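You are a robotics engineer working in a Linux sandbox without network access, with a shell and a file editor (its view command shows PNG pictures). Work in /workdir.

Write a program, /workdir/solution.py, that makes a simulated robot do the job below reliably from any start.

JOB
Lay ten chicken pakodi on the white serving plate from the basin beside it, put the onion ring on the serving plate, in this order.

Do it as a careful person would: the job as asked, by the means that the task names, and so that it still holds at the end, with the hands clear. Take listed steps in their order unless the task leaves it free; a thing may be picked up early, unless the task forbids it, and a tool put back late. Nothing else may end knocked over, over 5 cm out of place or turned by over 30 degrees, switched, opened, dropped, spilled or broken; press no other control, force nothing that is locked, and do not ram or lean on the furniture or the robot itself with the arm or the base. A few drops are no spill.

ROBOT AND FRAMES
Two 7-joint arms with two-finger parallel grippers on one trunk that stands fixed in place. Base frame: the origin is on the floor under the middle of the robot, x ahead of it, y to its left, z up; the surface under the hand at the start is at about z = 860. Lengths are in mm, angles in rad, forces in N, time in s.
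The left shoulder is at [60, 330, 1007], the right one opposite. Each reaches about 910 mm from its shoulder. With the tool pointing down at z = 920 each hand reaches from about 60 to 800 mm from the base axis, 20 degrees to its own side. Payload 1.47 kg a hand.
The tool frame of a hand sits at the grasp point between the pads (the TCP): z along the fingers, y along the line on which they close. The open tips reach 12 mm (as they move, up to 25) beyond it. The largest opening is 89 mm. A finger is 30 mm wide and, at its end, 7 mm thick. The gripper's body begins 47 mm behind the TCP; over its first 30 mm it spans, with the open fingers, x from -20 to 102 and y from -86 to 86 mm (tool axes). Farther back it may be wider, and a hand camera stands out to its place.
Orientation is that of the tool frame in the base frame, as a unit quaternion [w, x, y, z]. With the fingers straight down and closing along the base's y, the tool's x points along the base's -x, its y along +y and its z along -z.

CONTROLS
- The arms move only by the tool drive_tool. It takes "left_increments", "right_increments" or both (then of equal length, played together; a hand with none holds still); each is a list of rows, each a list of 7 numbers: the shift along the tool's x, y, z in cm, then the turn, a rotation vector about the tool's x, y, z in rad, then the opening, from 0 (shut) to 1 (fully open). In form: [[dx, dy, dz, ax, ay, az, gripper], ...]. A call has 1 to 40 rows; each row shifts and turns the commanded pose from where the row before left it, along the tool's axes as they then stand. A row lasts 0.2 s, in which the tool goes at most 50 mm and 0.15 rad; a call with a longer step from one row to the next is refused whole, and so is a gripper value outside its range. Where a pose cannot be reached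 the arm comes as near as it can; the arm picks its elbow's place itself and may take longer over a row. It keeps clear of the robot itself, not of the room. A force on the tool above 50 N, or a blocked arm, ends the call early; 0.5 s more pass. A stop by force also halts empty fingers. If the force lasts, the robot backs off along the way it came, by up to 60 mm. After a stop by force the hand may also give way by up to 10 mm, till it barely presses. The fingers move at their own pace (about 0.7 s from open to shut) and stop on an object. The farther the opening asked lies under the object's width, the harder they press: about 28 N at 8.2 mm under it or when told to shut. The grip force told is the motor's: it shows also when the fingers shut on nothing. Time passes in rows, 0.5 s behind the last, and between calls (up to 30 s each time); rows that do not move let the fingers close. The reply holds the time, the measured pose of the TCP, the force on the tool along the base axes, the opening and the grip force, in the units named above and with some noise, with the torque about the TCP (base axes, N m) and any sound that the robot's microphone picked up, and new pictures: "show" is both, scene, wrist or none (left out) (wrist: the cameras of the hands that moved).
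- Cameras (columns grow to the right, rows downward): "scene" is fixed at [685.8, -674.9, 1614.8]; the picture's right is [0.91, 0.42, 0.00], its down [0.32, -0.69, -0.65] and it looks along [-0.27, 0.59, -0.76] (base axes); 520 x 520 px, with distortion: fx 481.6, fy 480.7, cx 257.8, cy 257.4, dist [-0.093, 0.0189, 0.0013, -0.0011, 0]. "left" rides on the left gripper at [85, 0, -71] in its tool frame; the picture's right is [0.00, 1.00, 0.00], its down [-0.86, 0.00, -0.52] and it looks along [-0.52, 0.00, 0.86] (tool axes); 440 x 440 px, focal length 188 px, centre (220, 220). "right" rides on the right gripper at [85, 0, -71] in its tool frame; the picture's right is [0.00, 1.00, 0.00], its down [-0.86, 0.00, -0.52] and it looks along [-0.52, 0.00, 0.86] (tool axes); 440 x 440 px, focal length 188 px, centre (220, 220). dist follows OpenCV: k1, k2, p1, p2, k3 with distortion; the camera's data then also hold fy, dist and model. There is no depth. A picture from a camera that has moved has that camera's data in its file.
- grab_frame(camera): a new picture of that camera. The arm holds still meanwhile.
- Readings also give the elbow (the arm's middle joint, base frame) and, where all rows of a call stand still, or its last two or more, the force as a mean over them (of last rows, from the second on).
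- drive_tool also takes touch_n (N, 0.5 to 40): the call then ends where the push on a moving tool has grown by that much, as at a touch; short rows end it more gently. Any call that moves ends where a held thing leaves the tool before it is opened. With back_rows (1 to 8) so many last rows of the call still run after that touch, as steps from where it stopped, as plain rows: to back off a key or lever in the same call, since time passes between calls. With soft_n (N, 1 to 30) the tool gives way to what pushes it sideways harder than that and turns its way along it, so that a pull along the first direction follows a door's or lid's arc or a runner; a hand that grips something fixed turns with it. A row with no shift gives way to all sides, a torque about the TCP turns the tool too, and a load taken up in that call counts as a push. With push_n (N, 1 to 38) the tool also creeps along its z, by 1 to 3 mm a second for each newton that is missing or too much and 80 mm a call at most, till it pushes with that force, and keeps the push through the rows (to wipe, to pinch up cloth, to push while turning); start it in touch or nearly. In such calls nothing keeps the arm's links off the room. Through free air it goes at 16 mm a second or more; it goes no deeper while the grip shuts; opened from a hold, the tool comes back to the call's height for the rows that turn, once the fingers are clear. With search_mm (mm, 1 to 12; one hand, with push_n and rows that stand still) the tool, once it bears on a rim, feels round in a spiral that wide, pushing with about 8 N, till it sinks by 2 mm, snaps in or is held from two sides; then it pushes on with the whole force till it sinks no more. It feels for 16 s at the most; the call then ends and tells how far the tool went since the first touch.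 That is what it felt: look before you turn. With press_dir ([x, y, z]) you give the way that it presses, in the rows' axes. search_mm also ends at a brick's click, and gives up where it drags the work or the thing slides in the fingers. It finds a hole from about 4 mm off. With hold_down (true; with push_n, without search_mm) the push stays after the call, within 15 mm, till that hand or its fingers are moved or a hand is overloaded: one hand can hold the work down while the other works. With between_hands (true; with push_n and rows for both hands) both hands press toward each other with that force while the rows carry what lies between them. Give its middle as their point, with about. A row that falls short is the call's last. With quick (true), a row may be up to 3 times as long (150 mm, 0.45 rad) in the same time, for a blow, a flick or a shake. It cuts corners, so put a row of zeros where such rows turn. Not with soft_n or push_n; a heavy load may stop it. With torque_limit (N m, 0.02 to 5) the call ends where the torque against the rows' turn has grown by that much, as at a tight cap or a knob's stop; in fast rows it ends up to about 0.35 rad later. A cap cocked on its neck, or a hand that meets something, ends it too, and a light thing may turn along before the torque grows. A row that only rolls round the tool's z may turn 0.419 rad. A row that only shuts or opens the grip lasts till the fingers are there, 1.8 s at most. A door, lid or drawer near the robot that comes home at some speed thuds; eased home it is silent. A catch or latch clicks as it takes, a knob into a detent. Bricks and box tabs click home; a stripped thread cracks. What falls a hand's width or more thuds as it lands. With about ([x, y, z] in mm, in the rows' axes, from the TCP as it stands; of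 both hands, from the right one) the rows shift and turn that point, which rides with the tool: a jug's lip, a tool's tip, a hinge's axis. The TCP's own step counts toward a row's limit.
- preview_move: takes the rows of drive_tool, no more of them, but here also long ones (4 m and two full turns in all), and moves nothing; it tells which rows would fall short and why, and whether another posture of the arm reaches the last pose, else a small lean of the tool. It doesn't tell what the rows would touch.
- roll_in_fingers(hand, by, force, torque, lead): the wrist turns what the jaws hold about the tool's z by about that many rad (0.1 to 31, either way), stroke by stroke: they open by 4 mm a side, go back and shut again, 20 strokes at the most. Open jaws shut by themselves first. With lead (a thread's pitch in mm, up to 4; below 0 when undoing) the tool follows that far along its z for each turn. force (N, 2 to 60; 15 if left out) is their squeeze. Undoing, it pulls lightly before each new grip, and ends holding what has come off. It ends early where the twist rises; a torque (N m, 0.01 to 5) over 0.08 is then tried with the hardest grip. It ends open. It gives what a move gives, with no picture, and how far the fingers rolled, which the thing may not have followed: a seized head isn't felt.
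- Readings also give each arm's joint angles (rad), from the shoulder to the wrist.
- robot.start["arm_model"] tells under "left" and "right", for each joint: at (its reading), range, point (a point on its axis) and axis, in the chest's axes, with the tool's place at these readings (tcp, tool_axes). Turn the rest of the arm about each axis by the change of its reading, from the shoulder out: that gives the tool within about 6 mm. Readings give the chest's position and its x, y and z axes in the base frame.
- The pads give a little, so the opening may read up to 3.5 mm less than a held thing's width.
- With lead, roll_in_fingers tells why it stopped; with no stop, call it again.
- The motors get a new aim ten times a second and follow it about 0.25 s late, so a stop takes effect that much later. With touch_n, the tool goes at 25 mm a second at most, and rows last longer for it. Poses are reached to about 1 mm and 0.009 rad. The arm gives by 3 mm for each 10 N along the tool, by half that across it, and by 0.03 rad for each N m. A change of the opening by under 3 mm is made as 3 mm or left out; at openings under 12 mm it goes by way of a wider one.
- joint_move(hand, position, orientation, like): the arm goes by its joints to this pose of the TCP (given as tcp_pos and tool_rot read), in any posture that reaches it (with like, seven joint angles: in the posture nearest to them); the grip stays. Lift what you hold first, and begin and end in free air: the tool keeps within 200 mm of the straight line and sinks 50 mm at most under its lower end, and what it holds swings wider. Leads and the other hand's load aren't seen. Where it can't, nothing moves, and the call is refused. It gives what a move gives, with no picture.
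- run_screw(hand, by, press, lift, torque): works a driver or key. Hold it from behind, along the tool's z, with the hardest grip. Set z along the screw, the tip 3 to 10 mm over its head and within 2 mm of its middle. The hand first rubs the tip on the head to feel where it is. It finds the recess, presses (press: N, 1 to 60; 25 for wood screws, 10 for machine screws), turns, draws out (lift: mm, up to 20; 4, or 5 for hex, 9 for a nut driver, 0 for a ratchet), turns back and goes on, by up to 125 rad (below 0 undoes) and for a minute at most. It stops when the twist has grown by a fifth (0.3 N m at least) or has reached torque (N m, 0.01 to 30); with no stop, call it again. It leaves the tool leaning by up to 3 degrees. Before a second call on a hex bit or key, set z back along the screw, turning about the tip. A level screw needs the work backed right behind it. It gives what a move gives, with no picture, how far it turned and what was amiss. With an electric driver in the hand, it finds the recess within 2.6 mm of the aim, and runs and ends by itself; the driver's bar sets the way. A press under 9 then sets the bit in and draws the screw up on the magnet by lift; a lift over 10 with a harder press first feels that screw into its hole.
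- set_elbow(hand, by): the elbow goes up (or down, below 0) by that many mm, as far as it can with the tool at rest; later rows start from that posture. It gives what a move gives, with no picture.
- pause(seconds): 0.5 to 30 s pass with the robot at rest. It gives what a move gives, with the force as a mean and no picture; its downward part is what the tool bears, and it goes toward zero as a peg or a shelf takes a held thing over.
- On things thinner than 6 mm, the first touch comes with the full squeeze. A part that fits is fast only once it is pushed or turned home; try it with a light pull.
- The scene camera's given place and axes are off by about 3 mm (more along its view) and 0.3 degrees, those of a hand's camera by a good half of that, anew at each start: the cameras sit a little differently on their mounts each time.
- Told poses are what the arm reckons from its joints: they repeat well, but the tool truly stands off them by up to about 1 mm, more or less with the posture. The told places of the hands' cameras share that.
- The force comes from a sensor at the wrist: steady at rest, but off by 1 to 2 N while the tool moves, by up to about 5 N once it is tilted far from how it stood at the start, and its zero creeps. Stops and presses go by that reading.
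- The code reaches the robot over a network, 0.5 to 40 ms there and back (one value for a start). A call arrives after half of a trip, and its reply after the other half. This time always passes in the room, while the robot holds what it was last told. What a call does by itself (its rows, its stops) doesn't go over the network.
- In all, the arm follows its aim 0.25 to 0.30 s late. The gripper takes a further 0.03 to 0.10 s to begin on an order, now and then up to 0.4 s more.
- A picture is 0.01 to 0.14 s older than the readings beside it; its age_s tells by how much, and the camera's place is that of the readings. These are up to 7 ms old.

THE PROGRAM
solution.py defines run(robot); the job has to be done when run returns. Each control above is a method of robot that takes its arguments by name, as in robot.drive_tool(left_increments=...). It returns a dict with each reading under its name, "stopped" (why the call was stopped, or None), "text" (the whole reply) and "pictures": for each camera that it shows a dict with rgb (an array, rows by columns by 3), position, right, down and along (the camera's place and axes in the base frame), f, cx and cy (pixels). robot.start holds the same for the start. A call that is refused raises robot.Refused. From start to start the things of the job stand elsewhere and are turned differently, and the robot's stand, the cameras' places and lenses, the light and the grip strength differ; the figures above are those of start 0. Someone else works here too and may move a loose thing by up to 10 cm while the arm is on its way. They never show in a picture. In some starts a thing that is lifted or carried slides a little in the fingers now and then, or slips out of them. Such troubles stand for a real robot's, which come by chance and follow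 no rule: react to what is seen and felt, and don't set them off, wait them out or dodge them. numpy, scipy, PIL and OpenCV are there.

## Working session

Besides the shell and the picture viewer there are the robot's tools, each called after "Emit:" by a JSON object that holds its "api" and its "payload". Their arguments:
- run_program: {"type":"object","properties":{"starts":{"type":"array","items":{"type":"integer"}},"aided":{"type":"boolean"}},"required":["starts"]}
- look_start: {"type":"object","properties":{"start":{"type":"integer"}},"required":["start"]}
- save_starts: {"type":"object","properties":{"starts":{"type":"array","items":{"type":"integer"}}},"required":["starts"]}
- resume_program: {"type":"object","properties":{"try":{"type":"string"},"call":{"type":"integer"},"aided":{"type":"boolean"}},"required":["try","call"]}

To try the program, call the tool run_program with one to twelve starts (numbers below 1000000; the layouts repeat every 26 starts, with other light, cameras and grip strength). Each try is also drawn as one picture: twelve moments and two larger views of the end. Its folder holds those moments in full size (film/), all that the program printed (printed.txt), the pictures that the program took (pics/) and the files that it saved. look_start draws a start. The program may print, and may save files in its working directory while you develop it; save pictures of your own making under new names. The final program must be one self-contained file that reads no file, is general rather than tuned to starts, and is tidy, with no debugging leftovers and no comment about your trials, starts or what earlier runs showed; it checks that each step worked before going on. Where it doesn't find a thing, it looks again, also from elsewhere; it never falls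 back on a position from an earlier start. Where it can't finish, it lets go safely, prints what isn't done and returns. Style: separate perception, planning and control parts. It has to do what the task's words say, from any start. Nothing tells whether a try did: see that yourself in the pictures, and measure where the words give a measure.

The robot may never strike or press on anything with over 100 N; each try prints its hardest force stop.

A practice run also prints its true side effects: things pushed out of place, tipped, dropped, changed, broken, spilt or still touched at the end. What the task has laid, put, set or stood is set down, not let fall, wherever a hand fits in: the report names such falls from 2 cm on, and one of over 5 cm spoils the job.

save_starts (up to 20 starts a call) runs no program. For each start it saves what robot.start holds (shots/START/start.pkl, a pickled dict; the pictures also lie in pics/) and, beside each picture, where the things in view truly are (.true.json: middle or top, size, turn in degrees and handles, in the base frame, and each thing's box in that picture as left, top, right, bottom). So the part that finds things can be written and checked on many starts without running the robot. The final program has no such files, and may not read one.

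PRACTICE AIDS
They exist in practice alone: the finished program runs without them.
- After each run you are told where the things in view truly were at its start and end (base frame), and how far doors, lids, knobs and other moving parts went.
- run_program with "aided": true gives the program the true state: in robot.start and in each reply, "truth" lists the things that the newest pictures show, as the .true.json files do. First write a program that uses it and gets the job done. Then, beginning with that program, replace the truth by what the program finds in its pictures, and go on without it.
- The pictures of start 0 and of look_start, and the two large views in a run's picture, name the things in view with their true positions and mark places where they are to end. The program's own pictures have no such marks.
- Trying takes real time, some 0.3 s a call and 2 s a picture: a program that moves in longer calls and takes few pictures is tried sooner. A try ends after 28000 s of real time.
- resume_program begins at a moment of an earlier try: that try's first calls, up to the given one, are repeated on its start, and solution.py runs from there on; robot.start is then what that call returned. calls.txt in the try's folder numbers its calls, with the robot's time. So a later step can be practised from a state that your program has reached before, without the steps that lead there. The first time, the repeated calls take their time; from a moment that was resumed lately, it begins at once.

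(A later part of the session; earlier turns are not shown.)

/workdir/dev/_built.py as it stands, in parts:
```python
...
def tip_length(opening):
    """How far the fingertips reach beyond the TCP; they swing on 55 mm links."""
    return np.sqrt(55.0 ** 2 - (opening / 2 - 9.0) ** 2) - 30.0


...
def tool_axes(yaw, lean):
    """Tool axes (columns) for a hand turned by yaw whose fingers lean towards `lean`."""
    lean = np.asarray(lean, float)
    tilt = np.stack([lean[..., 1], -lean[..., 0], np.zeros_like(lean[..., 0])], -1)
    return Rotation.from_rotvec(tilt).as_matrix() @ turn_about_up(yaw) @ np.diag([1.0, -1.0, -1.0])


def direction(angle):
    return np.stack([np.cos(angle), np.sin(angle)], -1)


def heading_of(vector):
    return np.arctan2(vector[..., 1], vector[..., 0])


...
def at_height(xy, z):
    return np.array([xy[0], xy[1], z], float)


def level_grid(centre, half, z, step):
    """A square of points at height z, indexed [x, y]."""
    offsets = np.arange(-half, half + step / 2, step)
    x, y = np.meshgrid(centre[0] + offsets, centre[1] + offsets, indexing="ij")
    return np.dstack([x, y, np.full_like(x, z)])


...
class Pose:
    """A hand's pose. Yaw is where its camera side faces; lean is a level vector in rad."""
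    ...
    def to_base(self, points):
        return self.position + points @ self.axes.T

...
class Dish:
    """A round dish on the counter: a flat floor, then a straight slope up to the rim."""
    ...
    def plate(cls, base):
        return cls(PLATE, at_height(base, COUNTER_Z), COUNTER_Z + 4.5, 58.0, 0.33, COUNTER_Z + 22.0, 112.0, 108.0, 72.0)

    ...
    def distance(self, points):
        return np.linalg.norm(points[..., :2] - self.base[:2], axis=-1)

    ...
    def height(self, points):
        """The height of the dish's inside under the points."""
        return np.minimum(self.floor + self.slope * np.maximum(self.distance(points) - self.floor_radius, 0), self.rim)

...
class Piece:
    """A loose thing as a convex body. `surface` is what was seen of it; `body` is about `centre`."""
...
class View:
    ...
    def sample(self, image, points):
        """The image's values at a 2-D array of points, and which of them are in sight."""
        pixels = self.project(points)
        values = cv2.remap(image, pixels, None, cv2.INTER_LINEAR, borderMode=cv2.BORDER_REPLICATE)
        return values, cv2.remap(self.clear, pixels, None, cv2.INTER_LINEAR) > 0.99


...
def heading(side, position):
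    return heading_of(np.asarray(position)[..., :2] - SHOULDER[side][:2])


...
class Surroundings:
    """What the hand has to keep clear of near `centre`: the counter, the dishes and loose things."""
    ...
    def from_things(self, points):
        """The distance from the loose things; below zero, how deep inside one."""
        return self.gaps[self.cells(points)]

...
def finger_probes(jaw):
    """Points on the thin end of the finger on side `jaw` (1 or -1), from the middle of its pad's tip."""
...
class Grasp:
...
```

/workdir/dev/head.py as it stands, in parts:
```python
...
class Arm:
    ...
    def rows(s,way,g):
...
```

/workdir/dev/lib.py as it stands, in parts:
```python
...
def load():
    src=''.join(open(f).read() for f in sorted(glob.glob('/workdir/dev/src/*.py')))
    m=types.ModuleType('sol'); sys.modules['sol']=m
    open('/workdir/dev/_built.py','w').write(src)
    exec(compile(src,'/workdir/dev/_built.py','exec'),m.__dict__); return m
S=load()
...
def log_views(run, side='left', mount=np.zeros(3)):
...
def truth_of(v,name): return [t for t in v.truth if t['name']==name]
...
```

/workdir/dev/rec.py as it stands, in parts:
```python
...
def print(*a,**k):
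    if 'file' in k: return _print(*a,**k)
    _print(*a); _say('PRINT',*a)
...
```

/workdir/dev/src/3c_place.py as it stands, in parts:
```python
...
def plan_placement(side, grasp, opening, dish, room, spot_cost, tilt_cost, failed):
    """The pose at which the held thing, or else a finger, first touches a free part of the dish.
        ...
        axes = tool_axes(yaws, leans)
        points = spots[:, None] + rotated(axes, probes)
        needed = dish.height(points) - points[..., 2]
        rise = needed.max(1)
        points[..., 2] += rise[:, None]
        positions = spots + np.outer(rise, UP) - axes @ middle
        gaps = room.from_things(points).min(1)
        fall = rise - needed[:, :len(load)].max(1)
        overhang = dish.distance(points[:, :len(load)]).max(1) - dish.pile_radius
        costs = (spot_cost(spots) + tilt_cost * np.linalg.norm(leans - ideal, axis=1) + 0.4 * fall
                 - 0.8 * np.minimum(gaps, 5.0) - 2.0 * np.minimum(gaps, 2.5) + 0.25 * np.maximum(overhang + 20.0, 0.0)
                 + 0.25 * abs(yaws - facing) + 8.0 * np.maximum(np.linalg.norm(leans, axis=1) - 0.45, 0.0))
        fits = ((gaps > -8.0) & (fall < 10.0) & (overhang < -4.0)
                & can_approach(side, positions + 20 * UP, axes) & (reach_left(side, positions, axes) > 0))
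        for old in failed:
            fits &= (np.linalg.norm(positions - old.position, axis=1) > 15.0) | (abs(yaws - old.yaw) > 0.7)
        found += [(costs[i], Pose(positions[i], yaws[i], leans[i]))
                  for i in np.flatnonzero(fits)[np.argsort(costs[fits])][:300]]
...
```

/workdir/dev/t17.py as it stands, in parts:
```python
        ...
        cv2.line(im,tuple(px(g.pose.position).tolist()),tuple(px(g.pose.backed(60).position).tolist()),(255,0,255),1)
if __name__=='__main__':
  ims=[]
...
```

View /workdir/runs/014_start19/film.png

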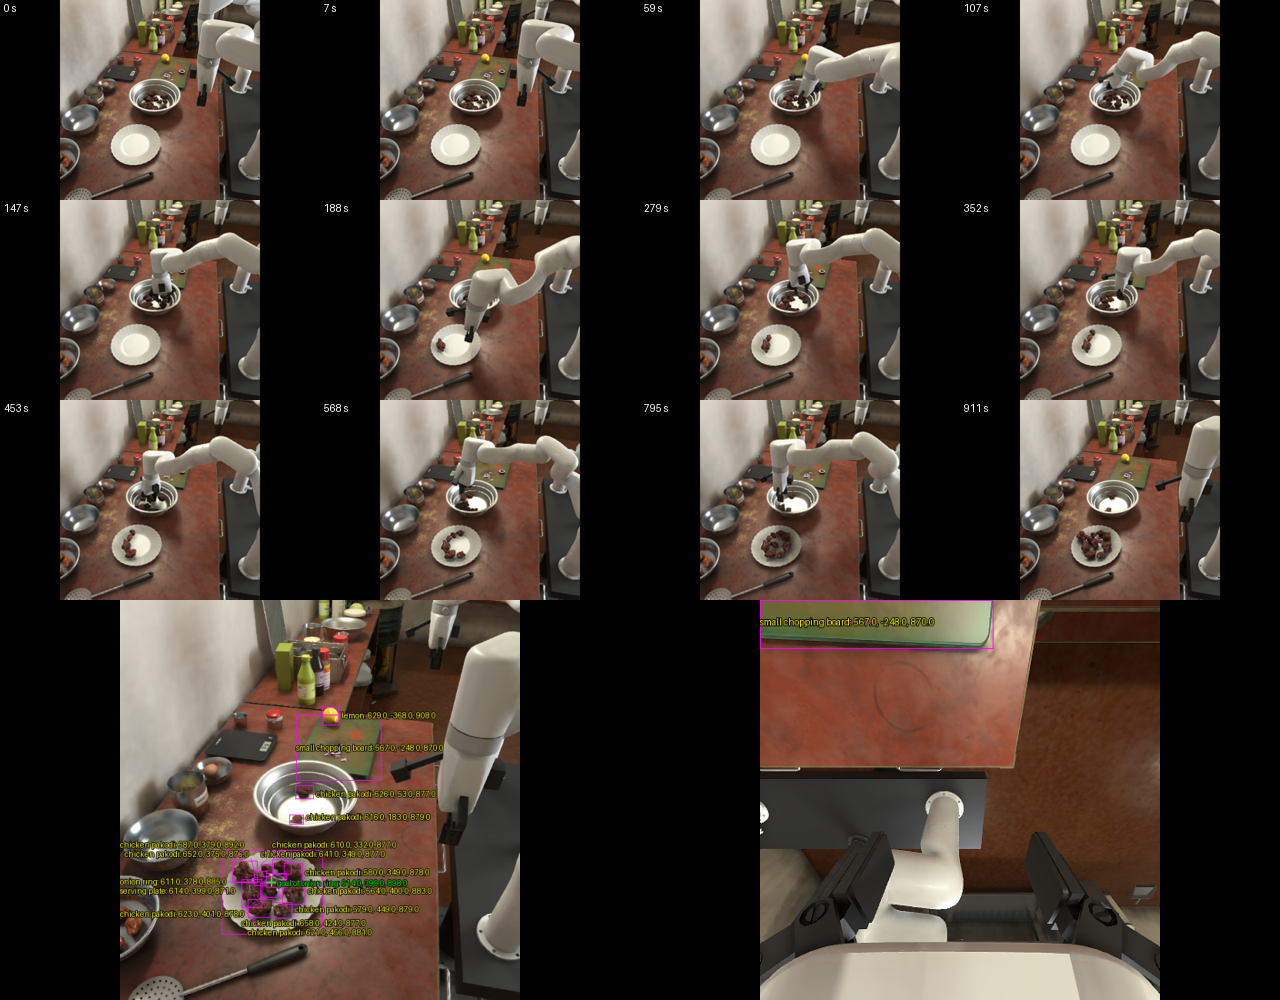

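```bash
cd /workdir && cat runs/014_start19/trace.txt | cut -c1-150; cat runs/014_start19/printed.txt
```

```text
[11] mount [-2.1  0.4 -0.9]
[17] PLATE [618.7 393.4] n=0 area 0
[17] == served 0 (+0) t=24
[25] basin [597.7 108.1] n=12 area 14272
[25]   grasp [573.  88. 874.] score 4.1 open 40 lean [ 0. -0.] w 36 at [-9.  1. -7.]
[25]   rake [546. 141. 880.] score 8.2 open 42 lean [ 0. -0.] by [ 12. -21.  -4.]
[29]     enter lack 0.0
[40] basin [597.6 108.1] n=12 area 14298
[40]   grasp [554. 129. 880.] score 5.8 open 45 lean [-0.12  0.05] w 42 at [ -4.   2. -10.]
[40]   rake [554. 129. 880.] score 11.5 open 0 lean [-0.12  0.05] by [ 35. -17.  -9.]
[44]     enter lack 0.0
[55] basin [598.1 107.9] n=10 area 14558
[55]   grasp [636.  93. 886.] score -1.1 open 54 lean [ 0. -0.] w 45 at [ 4.  5. -4.]
[55]   rake [657.  72. 885.] score 9.3 open 0 lean [ 0.49 -0.21] by [-26.  29.  -9.]
[59]     enter lack 0.0
[70] basin [597.7 107.9] n=10 area 14500
[70]   grasp [634.  96. 883.] score 1.6 open 53 lean [ 0.04 -0.26] w 50 at [-9.  1. -4.]
[70]   rake [581. 106. 880.] score 8.2 open 48 lean [-0.12  0.05] by [-33.  -9.  -7.]
[74]     enter lack 0.0
[85] basin [597.8 108.2] n=12 area 14393
[85]   grasp [554. 111. 880.] score 9.9 open 53 lean [-0.12  0.05] w 43 at [  5.  -2. -10.]
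[89]     enter lack 0.0
[91]     take True w 37.1
[91]   place r 65 yaw -0.9 lean [0.13 0.08]
[97]     set_down True dz 1.5
[103] PLATE [618.6 393.5] n=1 area 1783
[103] == served 1 (+1) t=190
[111] basin [598.  107.6] n=10 area 12950
[111]   grasp [635.  96. 882.] score 4.5 open 53 lean [-0.02  0.13] w 48 at [ -4.  -2. -10.]
[111]   rake [585.  80. 872.] score 7.7 open 40 lean [-0.11 -0.07] by [12. 21.  0.]
[115]     enter lack 0.0
[120]   DISH AT [604.98372934 117.60329242 860.        ]
[126] basin [605.1 117.5] n=11 area 13124
[126]   grasp [599.  97. 874.] score 9.0 open 40 lean [ 0. -0.] w 32 at [ 5.  0. -7.]
[130]     enter lack 0.0
[132]     take True w 30.4
[132]   place r 65 yaw 1.1 lean [ 0.3 -0.1]
[138]     set_down True dz -1.5
[144] PLATE [616.  395.1] n=2 area 2291
[144] == served 2 (+1) t=261
[152] basin [605.2 117.3] n=9 area 12486
[152]   grasp [647. 110. 884.] score 1.6 open 61 lean [0.1  0.08] w 51 at [  5.   1. -10.]
[152]   rake [549.  82. 875.] score 6.5 open 45 lean [-0.11 -0.07] by [29. 17. -7.]
[156]     enter lack 0.0
[167] basin [610.9 120.3] n=10 area 12501
[167]   grasp [572.  91. 872.] score 9.8 open 40 lean [ 0. -0.] w 33 at [ 0.  2. -7.]
[171]     enter lack 0.0
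[173]     take True w 27.3
[173]   place r 66 yaw -1.5 lean [ 0.19 -0.26]
[179]     set_down True dz -0.8
[185] PLATE [613.1 395. ] n=3 area 2851
[185] == served 3 (+1) t=332
[193] basin [610.9 119.9] n=9 area 11906
[193]   grasp [574.  58. 879.] score 5.9 open 47 lean [0.11 0.07] w 37 at [-13.   2. -10.]
[193]   rake [574.  58. 879.] score 2.2 open 36 lean [ 0.14 -0.22] by [  0.  46. -11.]
[197]     enter lack 0.0
[208] basin [610.9 120. ] n=9 area 11647
[208]   grasp [570.  62. 875.] score 3.2 open 43 lean [0.11 0.07] w 36 at [-9. -0. -7.]
[208]   rake [655. 112. 881.] score 10.3 open 0 lean [ 0.02 -0.13] by [-57.  15. -15.]
[212]     enter lack 0.1
[223] basin [611.1 120.2] n=9 area 11633
[223]   grasp [648. 109. 878.] score 7.2 open 63 lean [-0.02  0.13] w 53 at [ -9.   1. -10.]
[227]     enter lack 0.0
[229]     take True w 49.6
[229]   place r 57 yaw -1.1 lean [0.09 0.16]
[235]     set_down True dz -0.5
[241] PLATE [613.  395.3] n=4 area 4128
[241] == served 4 (+1) t=436
[249] basin [611.  120.1] n=8 area 10328
[249]   grasp [627.  81. 875.] score 8.4 open 39 lean [ 0. -0.] w 29 at [ 9.  0. -7.]
[253]     enter lack 0.0
[255]     take True w 27.5
[255]   place r 61 yaw -0.3 lean [ 0.01 -0.28]
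[261]     set_down True dz -1.6
[267] PLATE [614.1 399.9] n=5 area 4974
[267] == served 5 (+1) t=471
[275] basin [611.  120.3] n=7 area 9511
[275]   grasp [571.  63. 875.] score 5.1 open 43 lean [ 0. -0.] w 37 at [-9. -1. -7.]
[275]   rake [634. 151. 878.] score 5.5 open 0 lean [-0.09  0.39] by [ 21. -12.  -4.]
[279]     enter lack 0.5
[290] basin [610.7 120.2] n=7 area 9625
[290]   grasp [572.  64. 877.] score 7.2 open 45 lean [ 0. -0.] w 35 at [ -9.  -0. -10.]
[294]     enter lack 0.0
[296]     take True w 33.6
[296]   place r 78 yaw 2.1 lean [-0.19  0.26]
[302]     set_down True dz -2.0
[308] PLATE [614.3 399.7] n=6 area 6013
[308] == served 6 (+1) t=544
[316] basin [611.1 120.1] n=7 area 8776
[316]   grasp [648. 129. 876.] score 3.7 open 65 lean [ 0.12 -0.04] w 52 at [-0.  4. -7.]
[316]   rake [648. 129. 876.] score 9.2 open 0 lean [0.2  0.17] by [-23.   6.  -4.]
[320]     enter lack 0.0
[331] basin [611.  120.1] n=7 area 8774
[331]   grasp [629. 140. 877.] score 7.0 open 67 lean [ 0. -0.] w 49 at [ -4.  -1. -10.]
[335]     enter lack 0.1
[337]     take True w 45.5
[337]   place r 61 yaw -0.1 lean [-0.18 -0.22]
[343]     set_down True dz -0.4
[349] PLATE [614.6 400.4] n=7 area 7340
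[349] == served 7 (+1) t=618
[357] basin [610.9 119.9] n=5 area 7305
[357]   grasp [659. 166. 881.] score -2.9 open 70 lean [0.74 0.59] w 60 at [-13.  -2.  -7.]
[357]   rake [670.  85. 876.] score 2.7 open 49 lean [ 0.12 -0.05] by [-57.  15. -12.]
[361]     enter lack 0.2
[372] basin [605.6 123.8] n=5 area 7244
[372]   grasp [653.  91. 875.] score 5.5 open 40 lean [0.26 0.04] w 33 at [-0.  3. -5.]
[372]   rake [653.  91. 875.] score 10.0 open 53 lean [ 0.12 -0.05] by [-24.  24.  -0.]
[376]     enter lack 0.0
[387] basin [605.5 124.1] n=5 area 7133
[387]   grasp [630. 114. 877.] score 12.9 open 46 lean [ 0. -0.] w 34 at [ -0.   1. -10.]
[391]     enter lack 0.1
[393]     take True w 32.8
[393]   place r 5 yaw 0.1 lean [0. 0.]
[399]     set_down True dz -1.1
[405] PLATE [614.6 399.8] n=8 area 8199
[405] == served 8 (+1) t=715
[413] basin [605.6 123.7] n=4 area 6322
[413]   grasp [627.  54. 878.] score 1.4 open 61 lean [0.11 0.07] w 54 at [13. -0. -7.]
[413]   rake [581. 188. 882.] score 5.2 open 70 lean [ 0. -0.] by [-23. -40. -11.]
[417]     enter lack 0.2
[428] basin [605.5 123.6] n=4 area 6244
[428]   grasp [564. 150. 881.] score 10.1 open 49 lean [-0.12  0.04] w 39 at [ -0.   1. -10.]
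[432]     enter lack 0.0
[434]     take True w 36.8
[434]   place r 64 yaw 1.3 lean [-0.42  0.03]
[440]     set_down True dz -1.1
[446] PLATE [614.6 399.9] n=9 area 9868
[446] == served 9 (+1) t=778
[454] basin [605.9 124. ] n=3 area 4585
[454]   grasp [628.  54. 875.] score -2.0 open 60 lean [-0.01  0.13] w 54 at [13. -2. -5.]
[454]   rake [655. 170. 881.] score 2.9 open 57 lean [ 0. -0.] by [  0. -46. -11.]
[458]     enter lack 0.2
[469] basin [605.7 124. ] n=3 area 4434
[469]   grasp [641. 118. 879.] score 10.7 open 53 lean [ 0. -0.] w 41 at [  0.  -0. -10.]
[473]     enter lack 0.0
[475]     take True w 36.5
[475]   place r 68 yaw -0.3 lean [0.15 0.02]
[481]     set_down True dz 10.7
[487] PLATE [614.4 399.8] n=11 area 11752
[487] == served 10 (+1) t=838
[493]   strays [([720.0, 401.0, 881.0], 1565)]
[499]   strays []
[507] basin [605.7 123.5] n=2 area 2661
[507] == recount 10 totals [12, 12, 10, 10, 12, 11, 12, 11, 12, 12, 12, 12, 12, 12, 12, 13, 13, 12, 12, 12, 12, 12, 12, 12]
[517]   ring [ 487.8 -232.7  876.1] from 4
[517]   grasp [ 488. -233.  884.] score 8.2 open 55 lean [ 0.08 -0.1 ] w 45 at [-5. -1. -5.]
[521]     enter lack 0.4
[523]     take True w 41.2
[523]   place r 26 yaw 1.5 lean [0.01 0.13]
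[527]     set_down False dz 19.9
[533] PLATE [614.7 400. ] n=10 area 11702
[533]   place r 26 yaw -1.7 lean [-0.01 -0.13]
[538]     set_down True dz 22.1
[544] PLATE [614.5 400.3] n=9 area 11597
[544] == served 9 (-1) t=903
[554]   ring [611.4 378.5 869.8] from 4
real time 2101
```

```bash
cd /workdir && cat > dev/t31.py <<'E'
import sys; sys.path.insert(0,'/workdir/dev')
from lib import *
run=sys.argv[1]; calls=list(map(int,sys.argv[2:]))
V,log=log_views(run); V+=log_views(run,'right')[0]
ims=[]
for c in calls:
    v=min(V,key=lambda v:abs(v.call-c)); im=v.rgb.astype(np.uint8).copy()
    im=cv2.resize(im,(660,660),interpolation=cv2.INTER_CUBIC); cv2.putText(im,str(v.call),(5,20),0,0.7,(255,255,0),2); ims.append(im)
while len(ims)%2: ims.append(ims[0]*0)
cv2.imwrite('/workdir/dev/o.png',np.vstack([np.hstack(ims[i:i+2]) for i in range(0,len(ims),2)])[...,::-1])
E
python dev/t31.py 014_start19 482 488 534 547
python - <<'E'
import pickle
log=pickle.load(open('/workdir/runs/014_start19/log.pkl','rb'))
for i in list(range(113,119))+list(range(154,160))+list(range(359,365))+list(range(524,539)):
    n,k,r=log[i]
    if n=='drive_tool': print(i,len(k['left_increments']),k.get('touch_n'),r['left_tcp_pos'],r['left_force'],(r['stopped'] or '')[:60])
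for t in log[552][2].get('truth',[]) or log[553][2].get('truth',[]):
    if 'ring' in t['name']: print(t)
E
```

```text
113 1 3.0 [592.1, 85.4, 925.8] [0.6, -0.2, 0.2] 
114 13 3.5 [589.2, 83.9, 893.8] [1.5, 1.0, 1.5] 
115 9 6.0 [600.4, 103.8, 893.7] [0.0, -0.9, 0.4] 
116 1 None [599.8, 101.7, 893.6] [0.4, -0.1, 0.0] 
117 5 None [605.4, 106.0, 952.4] [0.3, 0.0, 0.0] 
118 7 None [534.4, 134.4, 979.0] [0.4, -0.1, -0.5] 
154 1 3.0 [561.5, 89.5, 933.6] [0.6, -0.3, 0.0] 
155 13 3.5 [558.1, 86.5, 901.3] [0.5, -0.1, 0.3] 
156 13 6.0 [582.7, 101.7, 898.0] [0.2, -0.3, 1.3] stopped in row 13 (left hand): the force on the tool changed
157 1 None [579.9, 100.1, 897.0] [0.6, -0.1, 0.2] 
158 5 None [585.8, 104.9, 956.4] [0.4, -0.1, -0.1] 
159 10 None [540.0, 141.7, 978.7] [0.2, 0.0, -0.5] 
359 1 3.0 [657.1, 97.6, 936.7] [0.2, 0.3, 0.0] 
360 13 3.5 [660.7, 95.2, 906.0] [0.1, 0.3, 0.0] 
361 21 6.0 [634.9, 103.0, 906.2] [0.5, 0.4, 0.9] stopped in row 13 (left hand): the force on the tool changed
362 1 None [637.7, 101.9, 905.1] [0.2, 0.3, -0.1] 
363 5 None [629.8, 105.3, 964.9] [0.6, -0.1, 0.0] 
364 13 None [546.5, 144.4, 979.9] [0.1, 0.0, -0.1] 
525 9 1.5 [613.0, 373.9, 910.9] [0.3, 0.1, 0.1] stopped in row 9 (left hand): the force on the tool changed 
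526 5 None [612.4, 366.2, 971.0] [0.2, 0.2, 0.0] 
527 12 None [545.7, 391.2, 979.7] [0.9, -0.1, -0.4] 
529 1 None [521.9, 418.0, 979.3] [-0.2, -0.3, -0.3] 
531 2 None [529.4, 358.7, 980.1] [0.3, 0.6, 0.0] 
533 18 None [606.6, 375.7, 941.5] [0.1, 0.1, 0.1] 
535 10 1.5 [607.1, 374.1, 913.0] [0.3, 0.1, -0.1] stopped in row 10 (left hand): the force on the tool changed
536 1 None [607.0, 374.1, 913.1] [0.3, 0.0, 0.1] 
537 5 None [607.1, 382.4, 973.3] [0.3, -0.2, 0.0] 
538 15 None [545.9, 391.6, 979.6] [0.3, 0.2, -0.2] 
{'name': 'onion ring', 'centre': [611.0, 378.0, 885.0], 'size': [45.0, 43.0, 15.0], 'yaw': -126.0, 'tilt': 44, 'foot_top_z': [861.0, 910.0]}
```

View /workdir/dev/o.png

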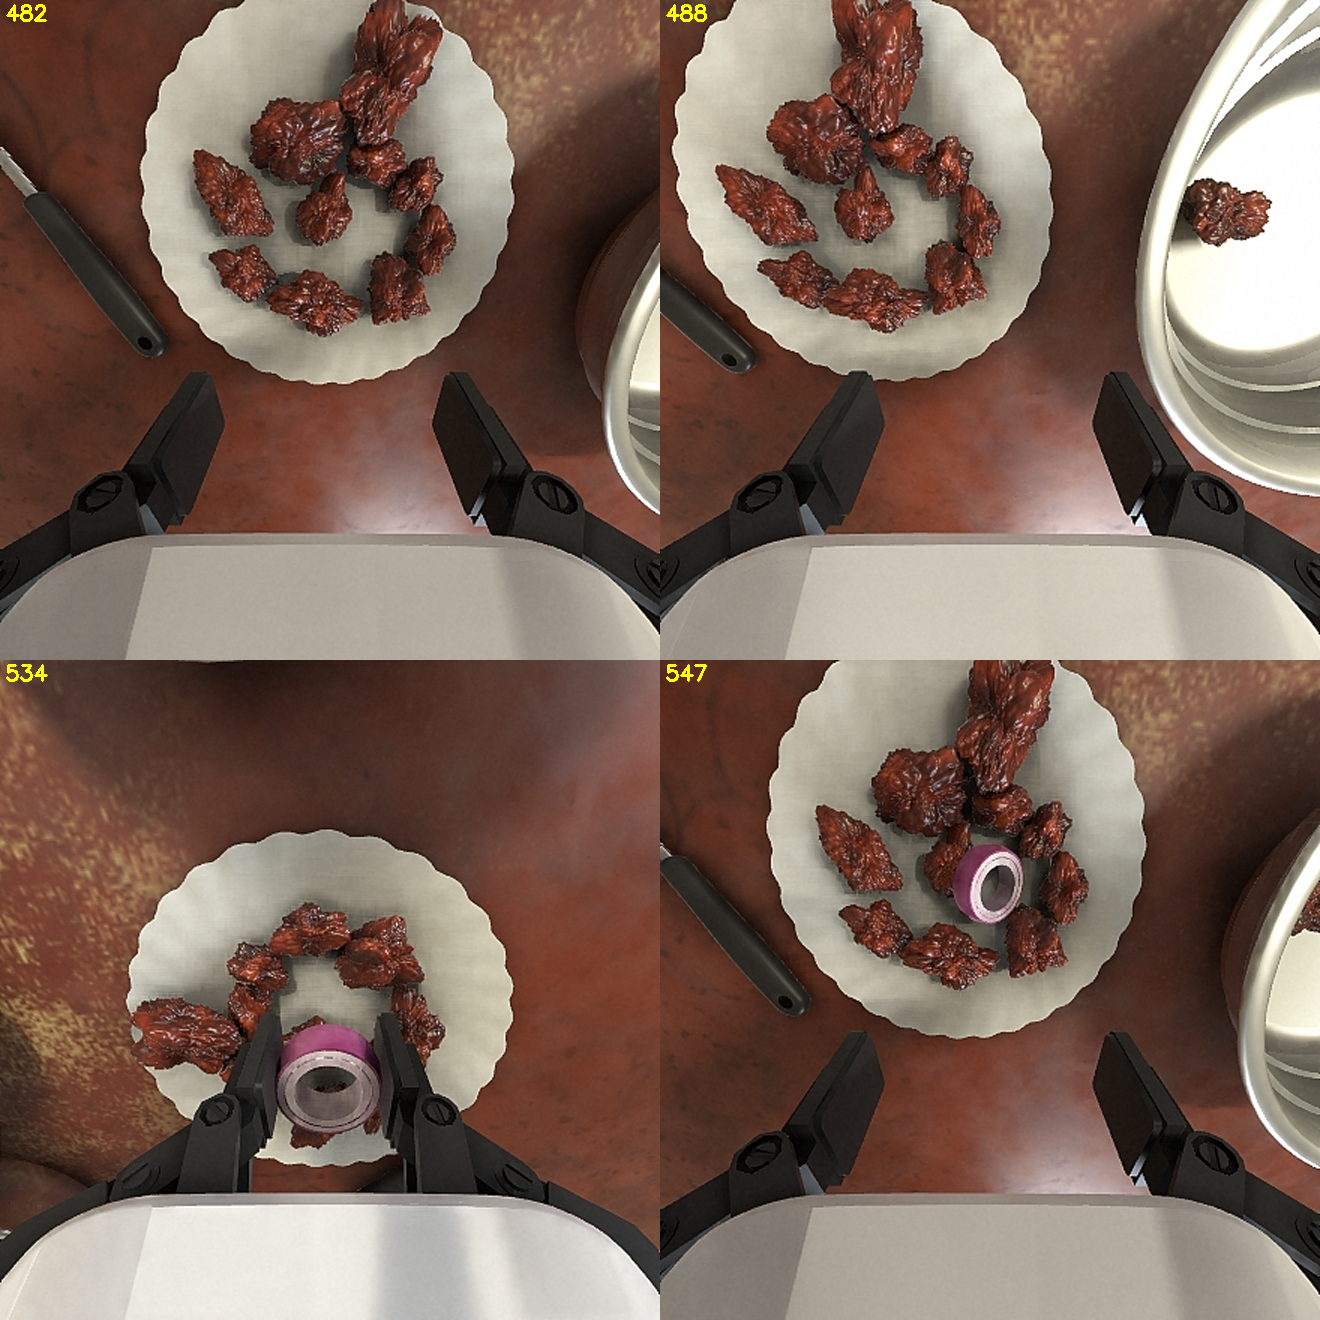

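```bash
cd /workdir && cat > dev/t32.py <<'E'
import sys; sys.path.insert(0,'/workdir/dev')
from lib import *
run=sys.argv[1]
V,log=log_views(run)
import re
calls=[int(m.group(1)) for m in re.finditer(r'\[(\d+)\]\s+set_down True',open(f'/workdir/runs/{run}/trace.txt').read())]
ims=[]
for c in calls:
    v=[v for v in V if v.call>=c][0]
    P=truth_of(v,'serving plate')[0]['centre']
    ps=[np.array(t['centre'])-(P[0],P[1],0) for t in truth_of(v,'chicken pakodi') if np.hypot(t['centre'][0]-P[0],t['centre'][1]-P[1])<115]
    r=log[c-2][2]; w,x,y,z=r['left_tool_rot']; ax=Rotation.from_quat([x,y,z,w]).as_matrix()
    tip=np.array(r['left_tcp_pos'])+ax[:,2]*17-(P[0],P[1],0)
    n=min(ps,key=lambda p:np.linalg.norm(p[:2]-tip[:2]))
    print(c,'tip',tip.round(),'r %.0f'%np.hypot(*tip[:2]),'piece',n,'r %.0f'%np.hypot(*n[:2]))
    g=S.level_grid(P,125,875,0.8); im=v.sample(v.rgb,g)[0][::-1,::-1].astype(np.uint8).copy()
    cv2.circle(im,(int((125-tip[1])/.8),int((125-tip[0])/.8)),3,(0,255,0),-1)
    ims.append(im)
while len(ims)%4: ims.append(ims[0]*0)
cv2.imwrite('/workdir/dev/o.png',np.vstack([np.hstack(ims[i:i+4]) for i in range(0,len(ims),4)])[...,::-1])
print([t['size'] for t in truth_of(V[3],'chicken pakodi')])
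E
python dev/t32.py 014_start19
```

```text
97 tip [ 60.  32. 885.] r 68 piece [ 61.  31. 881.] r 68
138 tip [ 67. -27. 880.] r 73 piece [ 44. -23. 876.] r 50
179 tip [ 44. -56. 880.] r 72 piece [ 38. -58. 880.] r 69
235 tip [ 13.  60. 879.] r 61 piece [  8.  60. 880.] r 61
261 tip [ -9. -67. 880.] r 67 piece [ -3. -66. 877.] r 66
302 tip [-49.  69. 883.] r 84 piece [-34.  50. 880.] r 60
343 tip [-37. -53. 880.] r 65 piece [-34. -47. 878.] r 58
399 tip [  5.   3. 876.] r 6 piece [  8.   2. 878.] r 8
440 tip [-69.  13. 884.] r 70 piece [-51.   1. 883.] r 51
481 tip [ 67. -21. 897.] r 70 piece [ 72. -20. 892.] r 75
538 tip [ -7. -27. 896.] r 28 piece [  9.   2. 878.] r 9
[[46.0, 32.0, 30.0], [58.0, 41.0, 31.0], [36.0, 26.0, 26.0], [52.0, 41.0, 32.0], [63.0, 42.0, 38.0], [42.0, 33.0, 27.0], [68.0, 43.0, 39.0], [46.0, 36.0, 31.0], [58.0, 36.0, 34.0], [36.0, 27.0, 24.0], [52.0, 34.0, 29.0], [63.0, 41.0, 37.0]]
```

View /workdir/dev/o.png

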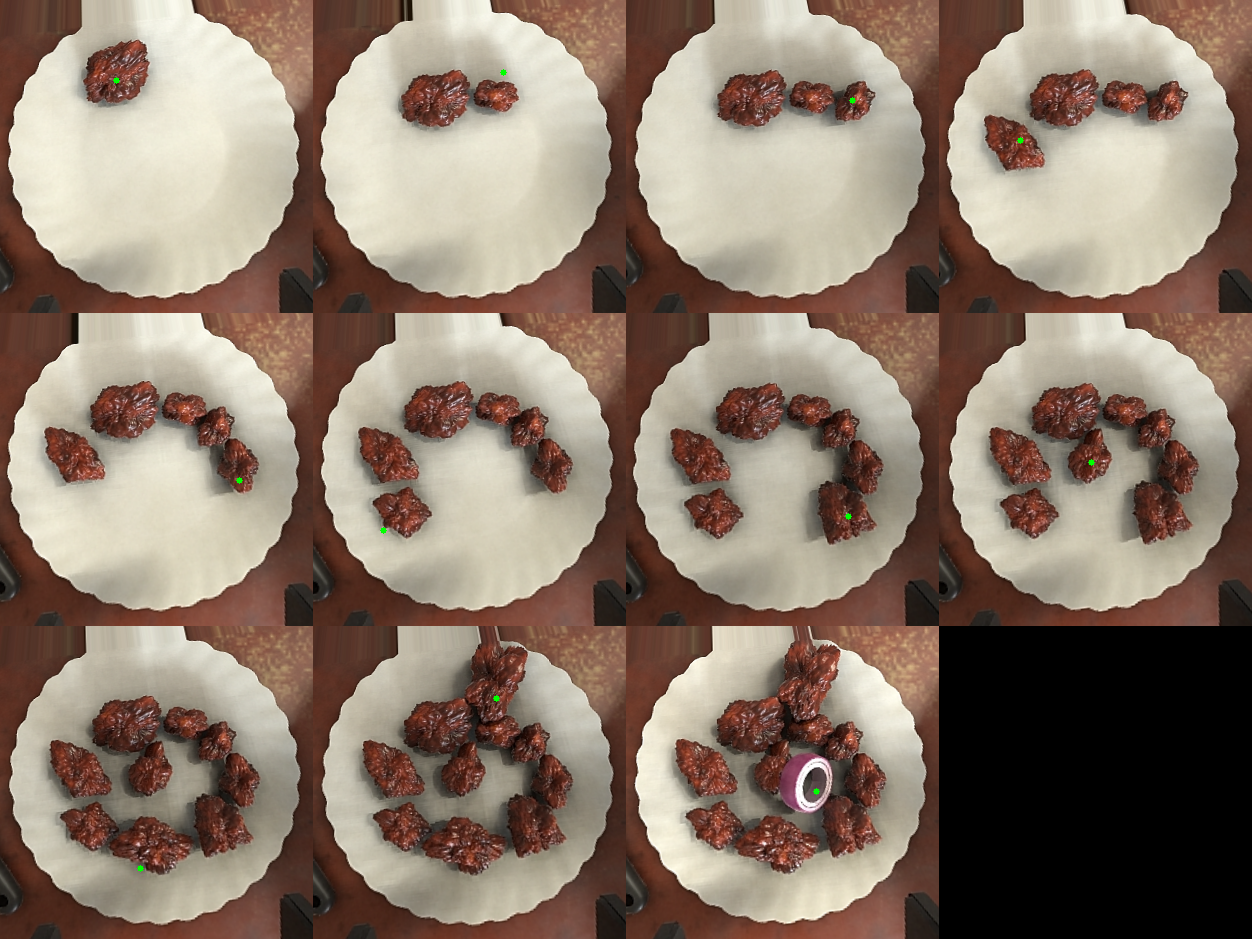

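View /workdir/start0/pics/000_scene.png

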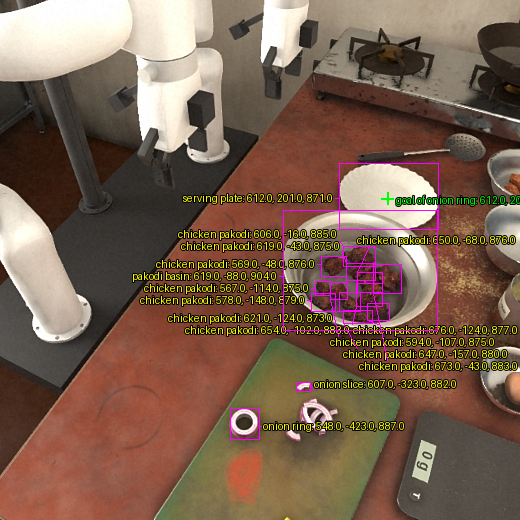

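```bash
cd /workdir && python - <<'E'
import re
p='dev/src/3c_place.py'; s=open(p).read()
s=s.replace("""        overhang = dish.distance(points[:, :len(load)]).max(1) - dish.pile_radius
        costs = (spot_cost(spots) + tilt_cost""","""        overhang = dish.distance(points[:, :len(load)]).max(1) - dish.pile_radius
        costs = (spot_cost(points[:, :len(load)], room) + tilt_cost""")
open(p,'w').write(s)
E
cat > dev/pack.py <<'E'
import sys; sys.path.insert(0,'/workdir/dev')
from lib import *
from dataclasses import replace
import time
sizes=[[46,32,30],[58,41,31],[36,26,26],[52,41,32],[63,42,38],[42,33,27],[68,43,39],[46,36,31],[58,36,34],[36,27,24],[52,34,29],[63,41,37]]
def ell(size):
    u,v=np.meshgrid(np.linspace(0,2*np.pi,24,endpoint=False),np.linspace(-1.45,1.45,9))
    f=lambda c:np.sign(c)*abs(c)**0.9
    return np.stack([f(np.cos(u))*f(np.cos(v))*size[0]/2,f(np.sin(u))*f(np.cos(v))*size[1]/2,f(np.sin(v))*size[2]/2],-1).reshape(-1,3)
def mk(c,body): return S.Piece(c+body,c,body)
def sim(seed,cost,lay_radius,kept,side='left'):
    rng=np.random.default_rng(seed); P=replace(S.Dish.plate([620,330]),lay_radius=lay_radius)
    order=np.argsort([s[0]*s[1]/700+rng.normal()*1.2 for s in sizes])[:10]
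    on=[]; bad=0
    for i in order:
        body=ell(sizes[i]); pc=mk(np.array([600,50,862.5+sizes[i][2]/2]),body)
        lean=rng.normal(size=2)*0.08; ax=S.tool_axes(0.,lean); w=sizes[i][1]
        g=S.Grasp(pc,S.Pose(pc.centre+ax@(rng.choice([-9,-4.5,0,4.5,9]),0,rng.choice([7,10])-S.tip_length(w)),0.,lean),w+10,w,0)
        room=S.Surroundings([P],P.base,[o.cover for o in on])
        p=S.plan_placement('left',g,w-2+9,P,room,cost(P,kept(P)),8.,[])
        if p is None: bad+=10; continue
        pts=p.to_base(g.load); c=pts.mean(0); b=pts-c
        bad+=room.from_things(pts).min()<-1
        if P.distance(c)>55 and rng.random()<0.5:
            d=S.at_height(S.direction(S.heading_of(P.base-c)+rng.normal()*0.25),0)
            for k in range(22):
                n=c+d; n[2]+=P.height(n)-P.height(c)
                if P.distance(n)<50 or room.from_things(n+b).min()<0.5: break
                c=n
        on.append(mk(c,b))
    ring=S.Piece.ring(np.array([500,-200,880.])); lean=np.array([0.15,0.]); ax=S.tool_axes(0.,lean)
    g=S.Grasp(ring,S.Pose(ring.centre+ax@(4,0,5-S.tip_length(45)),0.,lean),55,45,0)
    room=S.Surroundings([P],P.base,[o.cover for o in on])
    p=S.plan_placement('left',g,50.5,P,room,lambda o,r:0.05*P.distance(o.mean(1)),25.,[])
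    gap=-9 if p is None else room.from_things(np.vstack([p.to_base(g.load)]+[p.to_base(S.finger_probes(j)+(0,j*25,S.tip_length(45))) for j in (1,-1)])).min()
    im=np.full((200,200,3),60,np.uint8); T=lambda q:((P.base[:2]-q[:,:2])[:,::-1]/1.2+100).astype(np.int32)
    cv2.circle(im,(100,100),93,(230,230,230),-1); cv2.circle(im,(100,100),48,(200,200,200),1)
    for k,o in enumerate(on): cv2.fillConvexPoly(im,cv2.convexHull(T(o.centre+o.body)),(30,40,120+k*12))
    if p is not None: cv2.polylines(im,[cv2.convexHull(T(p.to_base(g.load)))],True,(200,0,200),2)
    return bad,gap,max(P.distance(o.centre) for o in on),max(P.distance(o.centre+o.body).max() for o in on),99 if p is None else P.distance(p.to_base(g.load).mean(0)),im
def mkcost(free,k_in,k_grad,k_snug,k_far=0):
    def f(P,kept):
        pole=P.base+S.at_height(70*S.direction(S.heading('left',P.base)),0)
        def cost(o,room):
            d=np.linalg.norm(o[...,:2]-kept[:2],axis=-1)
            return k_in*np.maximum(free-d.min(1),0)-k_far*d.mean(1)+k_grad*np.linalg.norm(o.mean(1)[:,:2]-pole[:2],axis=1)+k_snug*np.minimum(room.from_things(o).min(1),25)
        return cost
    return f
off=lambda k:(lambda P:S.at_height(P.base[:2]-k*S.direction(S.heading('left',P.base)),P.floor))
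if __name__=='__main__':
    sets=eval(sys.argv[1]); rows=[]
    for c,lr,k in sets:
        t=time.time(); R=[sim(s,mkcost(*c),lr,off(k)) for s in range(6)]
        A=np.array([r[:5] for r in R]); print(c,lr,k,'bad',A[:,0].sum(),'gap',A[:,1].round(),'rmax',A[:,2].round(),'ext %.0f'%A[:,3].mean(),'ring r',A[:,4].round(),'%.0fs'%(time.time()-t),flush=True)
        rows.append(np.hstack([r[5] for r in R]))
    cv2.imwrite(sys.argv[2],np.vstack(rows))
E
(python dev/pack.py "[((38,.6,.01,.15),85,0),((34,.6,.02,.1),85,0),((36,.6,0,0,.06),85,42)]" dev/o1.png &
python dev/pack.py "[((36,.6,.03,.15),85,42),((36,.6,.02,.15),85,20),((32,.6,.05,.1),85,50)]" dev/o2.png; wait) ; python -c "
import cv2,numpy as np
cv2.imwrite('dev/o.png',np.vstack([cv2.imread('dev/o1.png'),cv2.imread('dev/o2.png')]))"
```

```text
(38, 0.6, 0.01, 0.15) 85 0 bad 7.0 gap [ -2.  -0. -10.  -9.  -1.  -7.] rmax [83. 80. 82. 85. 83. 83.] ext 103 ring r [81.  8. 79. 80. 11. 78.] 63s
(36, 0.6, 0.03, 0.15) 85 42 bad 1.0 gap [-4.  1.  5. -2. -4. -8.] rmax [84. 83. 85. 85. 77. 76.] ext 102 ring r [29. 18. 20. 80. 81. 78.] 65s
(34, 0.6, 0.02, 0.1) 85 0 bad 5.0 gap [ -7.  -2.  -7.  -5.  -2. -10.] rmax [82. 81. 85. 80. 82. 85.] ext 103 ring r [80. 79. 80. 79.  8. 80.] 67s
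(36, 0.6, 0.02, 0.15) 85 20 bad 2.0 gap [-7. -2.  3. -6. -7. -5.] rmax [82. 84. 84. 83. 83. 78.] ext 103 ring r [79. 79. 15. 80. 80. 79.] 68s
(36, 0.6, 0, 0, 0.06) 85 42 bad 3.0 gap [-7.  1.  1. -4. -8. -2.] rmax [83. 83. 84. 83. 85. 78.] ext 103 ring r [80. 18. 38. 33. 33. 29.] 66s
(32, 0.6, 0.05, 0.1) 85 50 bad 0.0 gap [  2.  -1.  -2.  -5. -13.  -4.] rmax [81. 82. 84. 83. 81. 78.] ext 103 ring r [64. 34. 38. 80. 77. 45.] 65s
```

View /workdir/dev/o.png

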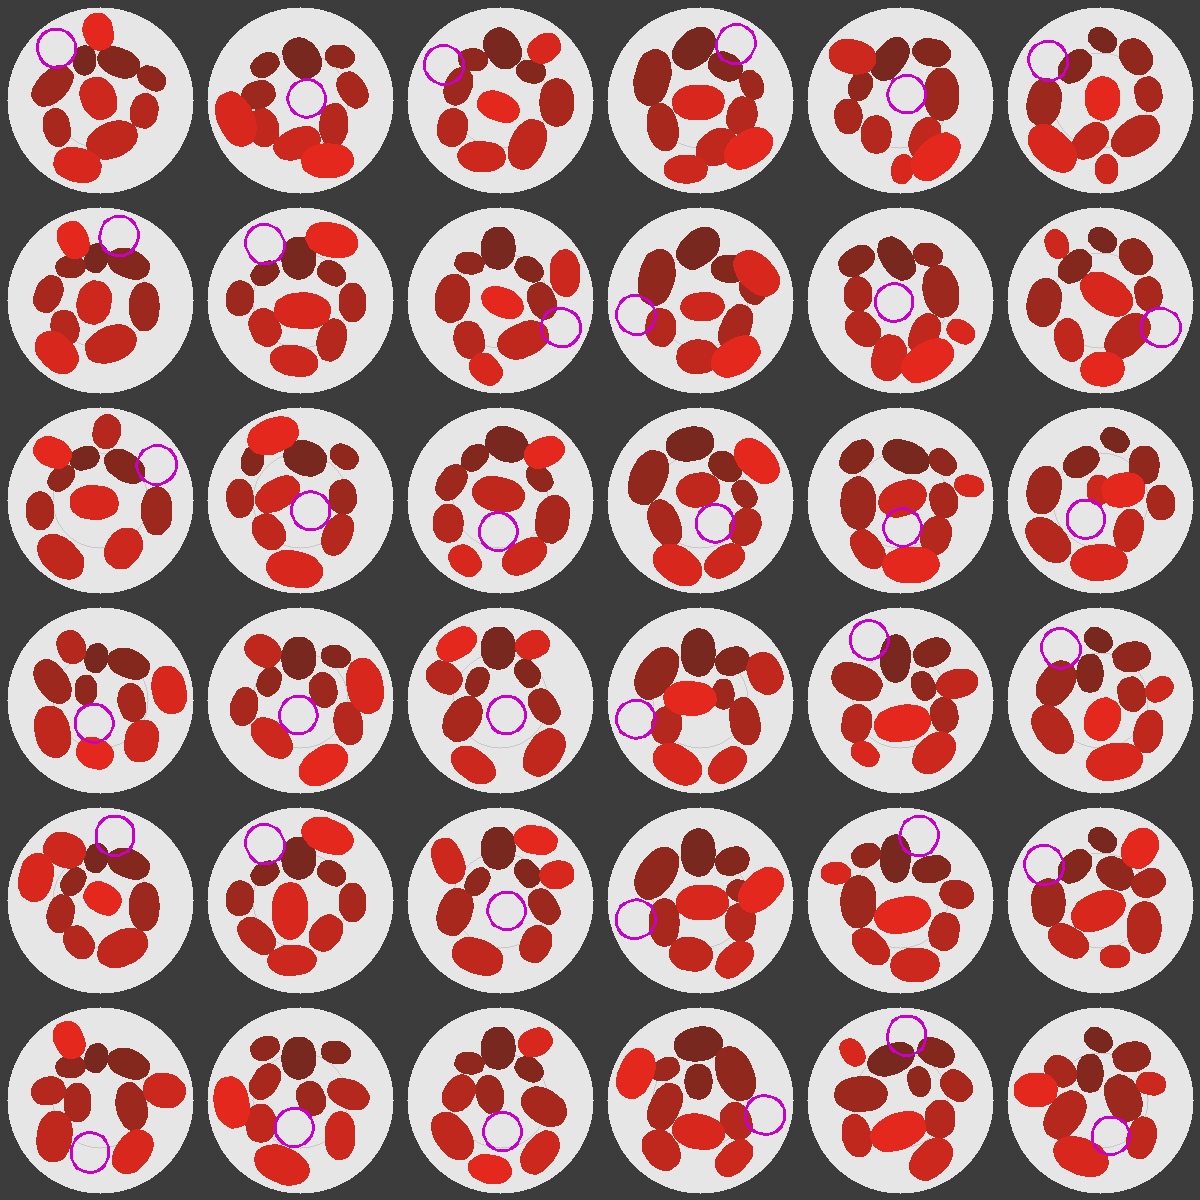

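```bash
cd /workdir && ls start0 start0/pics shots/0 shots/0/pics; grep -il goal start0/pics/* shots/0/pics/* runs/014_start19/*.txt 2>/dev/null | head; python - <<'E'
import json,glob
for f in glob.glob('/workdir/shots/0/pics/*scene*.true.json'):
    d=json.load(open(f)); 
    for t in (d if isinstance(d,list) else d.get('things',d)):
        if 'pakodi' not in str(t) or 'basin' in str(t): print(t)
E
```

```text
shots/0:
pics
start.pkl

shots/0/pics:
000_left.json
000_left.png
000_left.true.json
000_right.json
000_right.png
000_right.true.json
000_scene.json
000_scene.png
000_scene.true.json

start0:
pics

start0/pics:
000_left.json
000_left.png
000_right.json
000_right.png
000_scene.json
000_scene.png
{'name': 'serving plate', 'centre': [612.0, 201.0, 871.0], 'size': [224.0, 224.0, 22.0], 'yaw': -84.0, 'tilt': 0, 'foot_top_z': [860.0, 882.0], 'box': [339, 163, 438, 229]}
{'name': 'onion ring', 'centre': [548.0, -423.0, 887.0], 'size': [45.0, 43.0, 15.0], 'yaw': -93.0, 'tilt': 0, 'foot_top_z': [880.0, 895.0], 'box': [230, 408, 259, 439]}
{'name': 'pakodi basin', 'centre': [619.0, -88.0, 904.0], 'size': [280.0, 280.0, 88.0], 'yaw': -88.0, 'tilt': 0, 'foot_top_z': [860.0, 948.0], 'box': [283, 210, 437, 330]}
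{'name': 'onion slice', 'centre': [607.0, -323.0, 882.0], 'size': [25.0, 11.0, 4.0], 'yaw': -137.0, 'tilt': 0, 'foot_top_z': [880.0, 884.0], 'box': [296, 382, 310, 391]}
```

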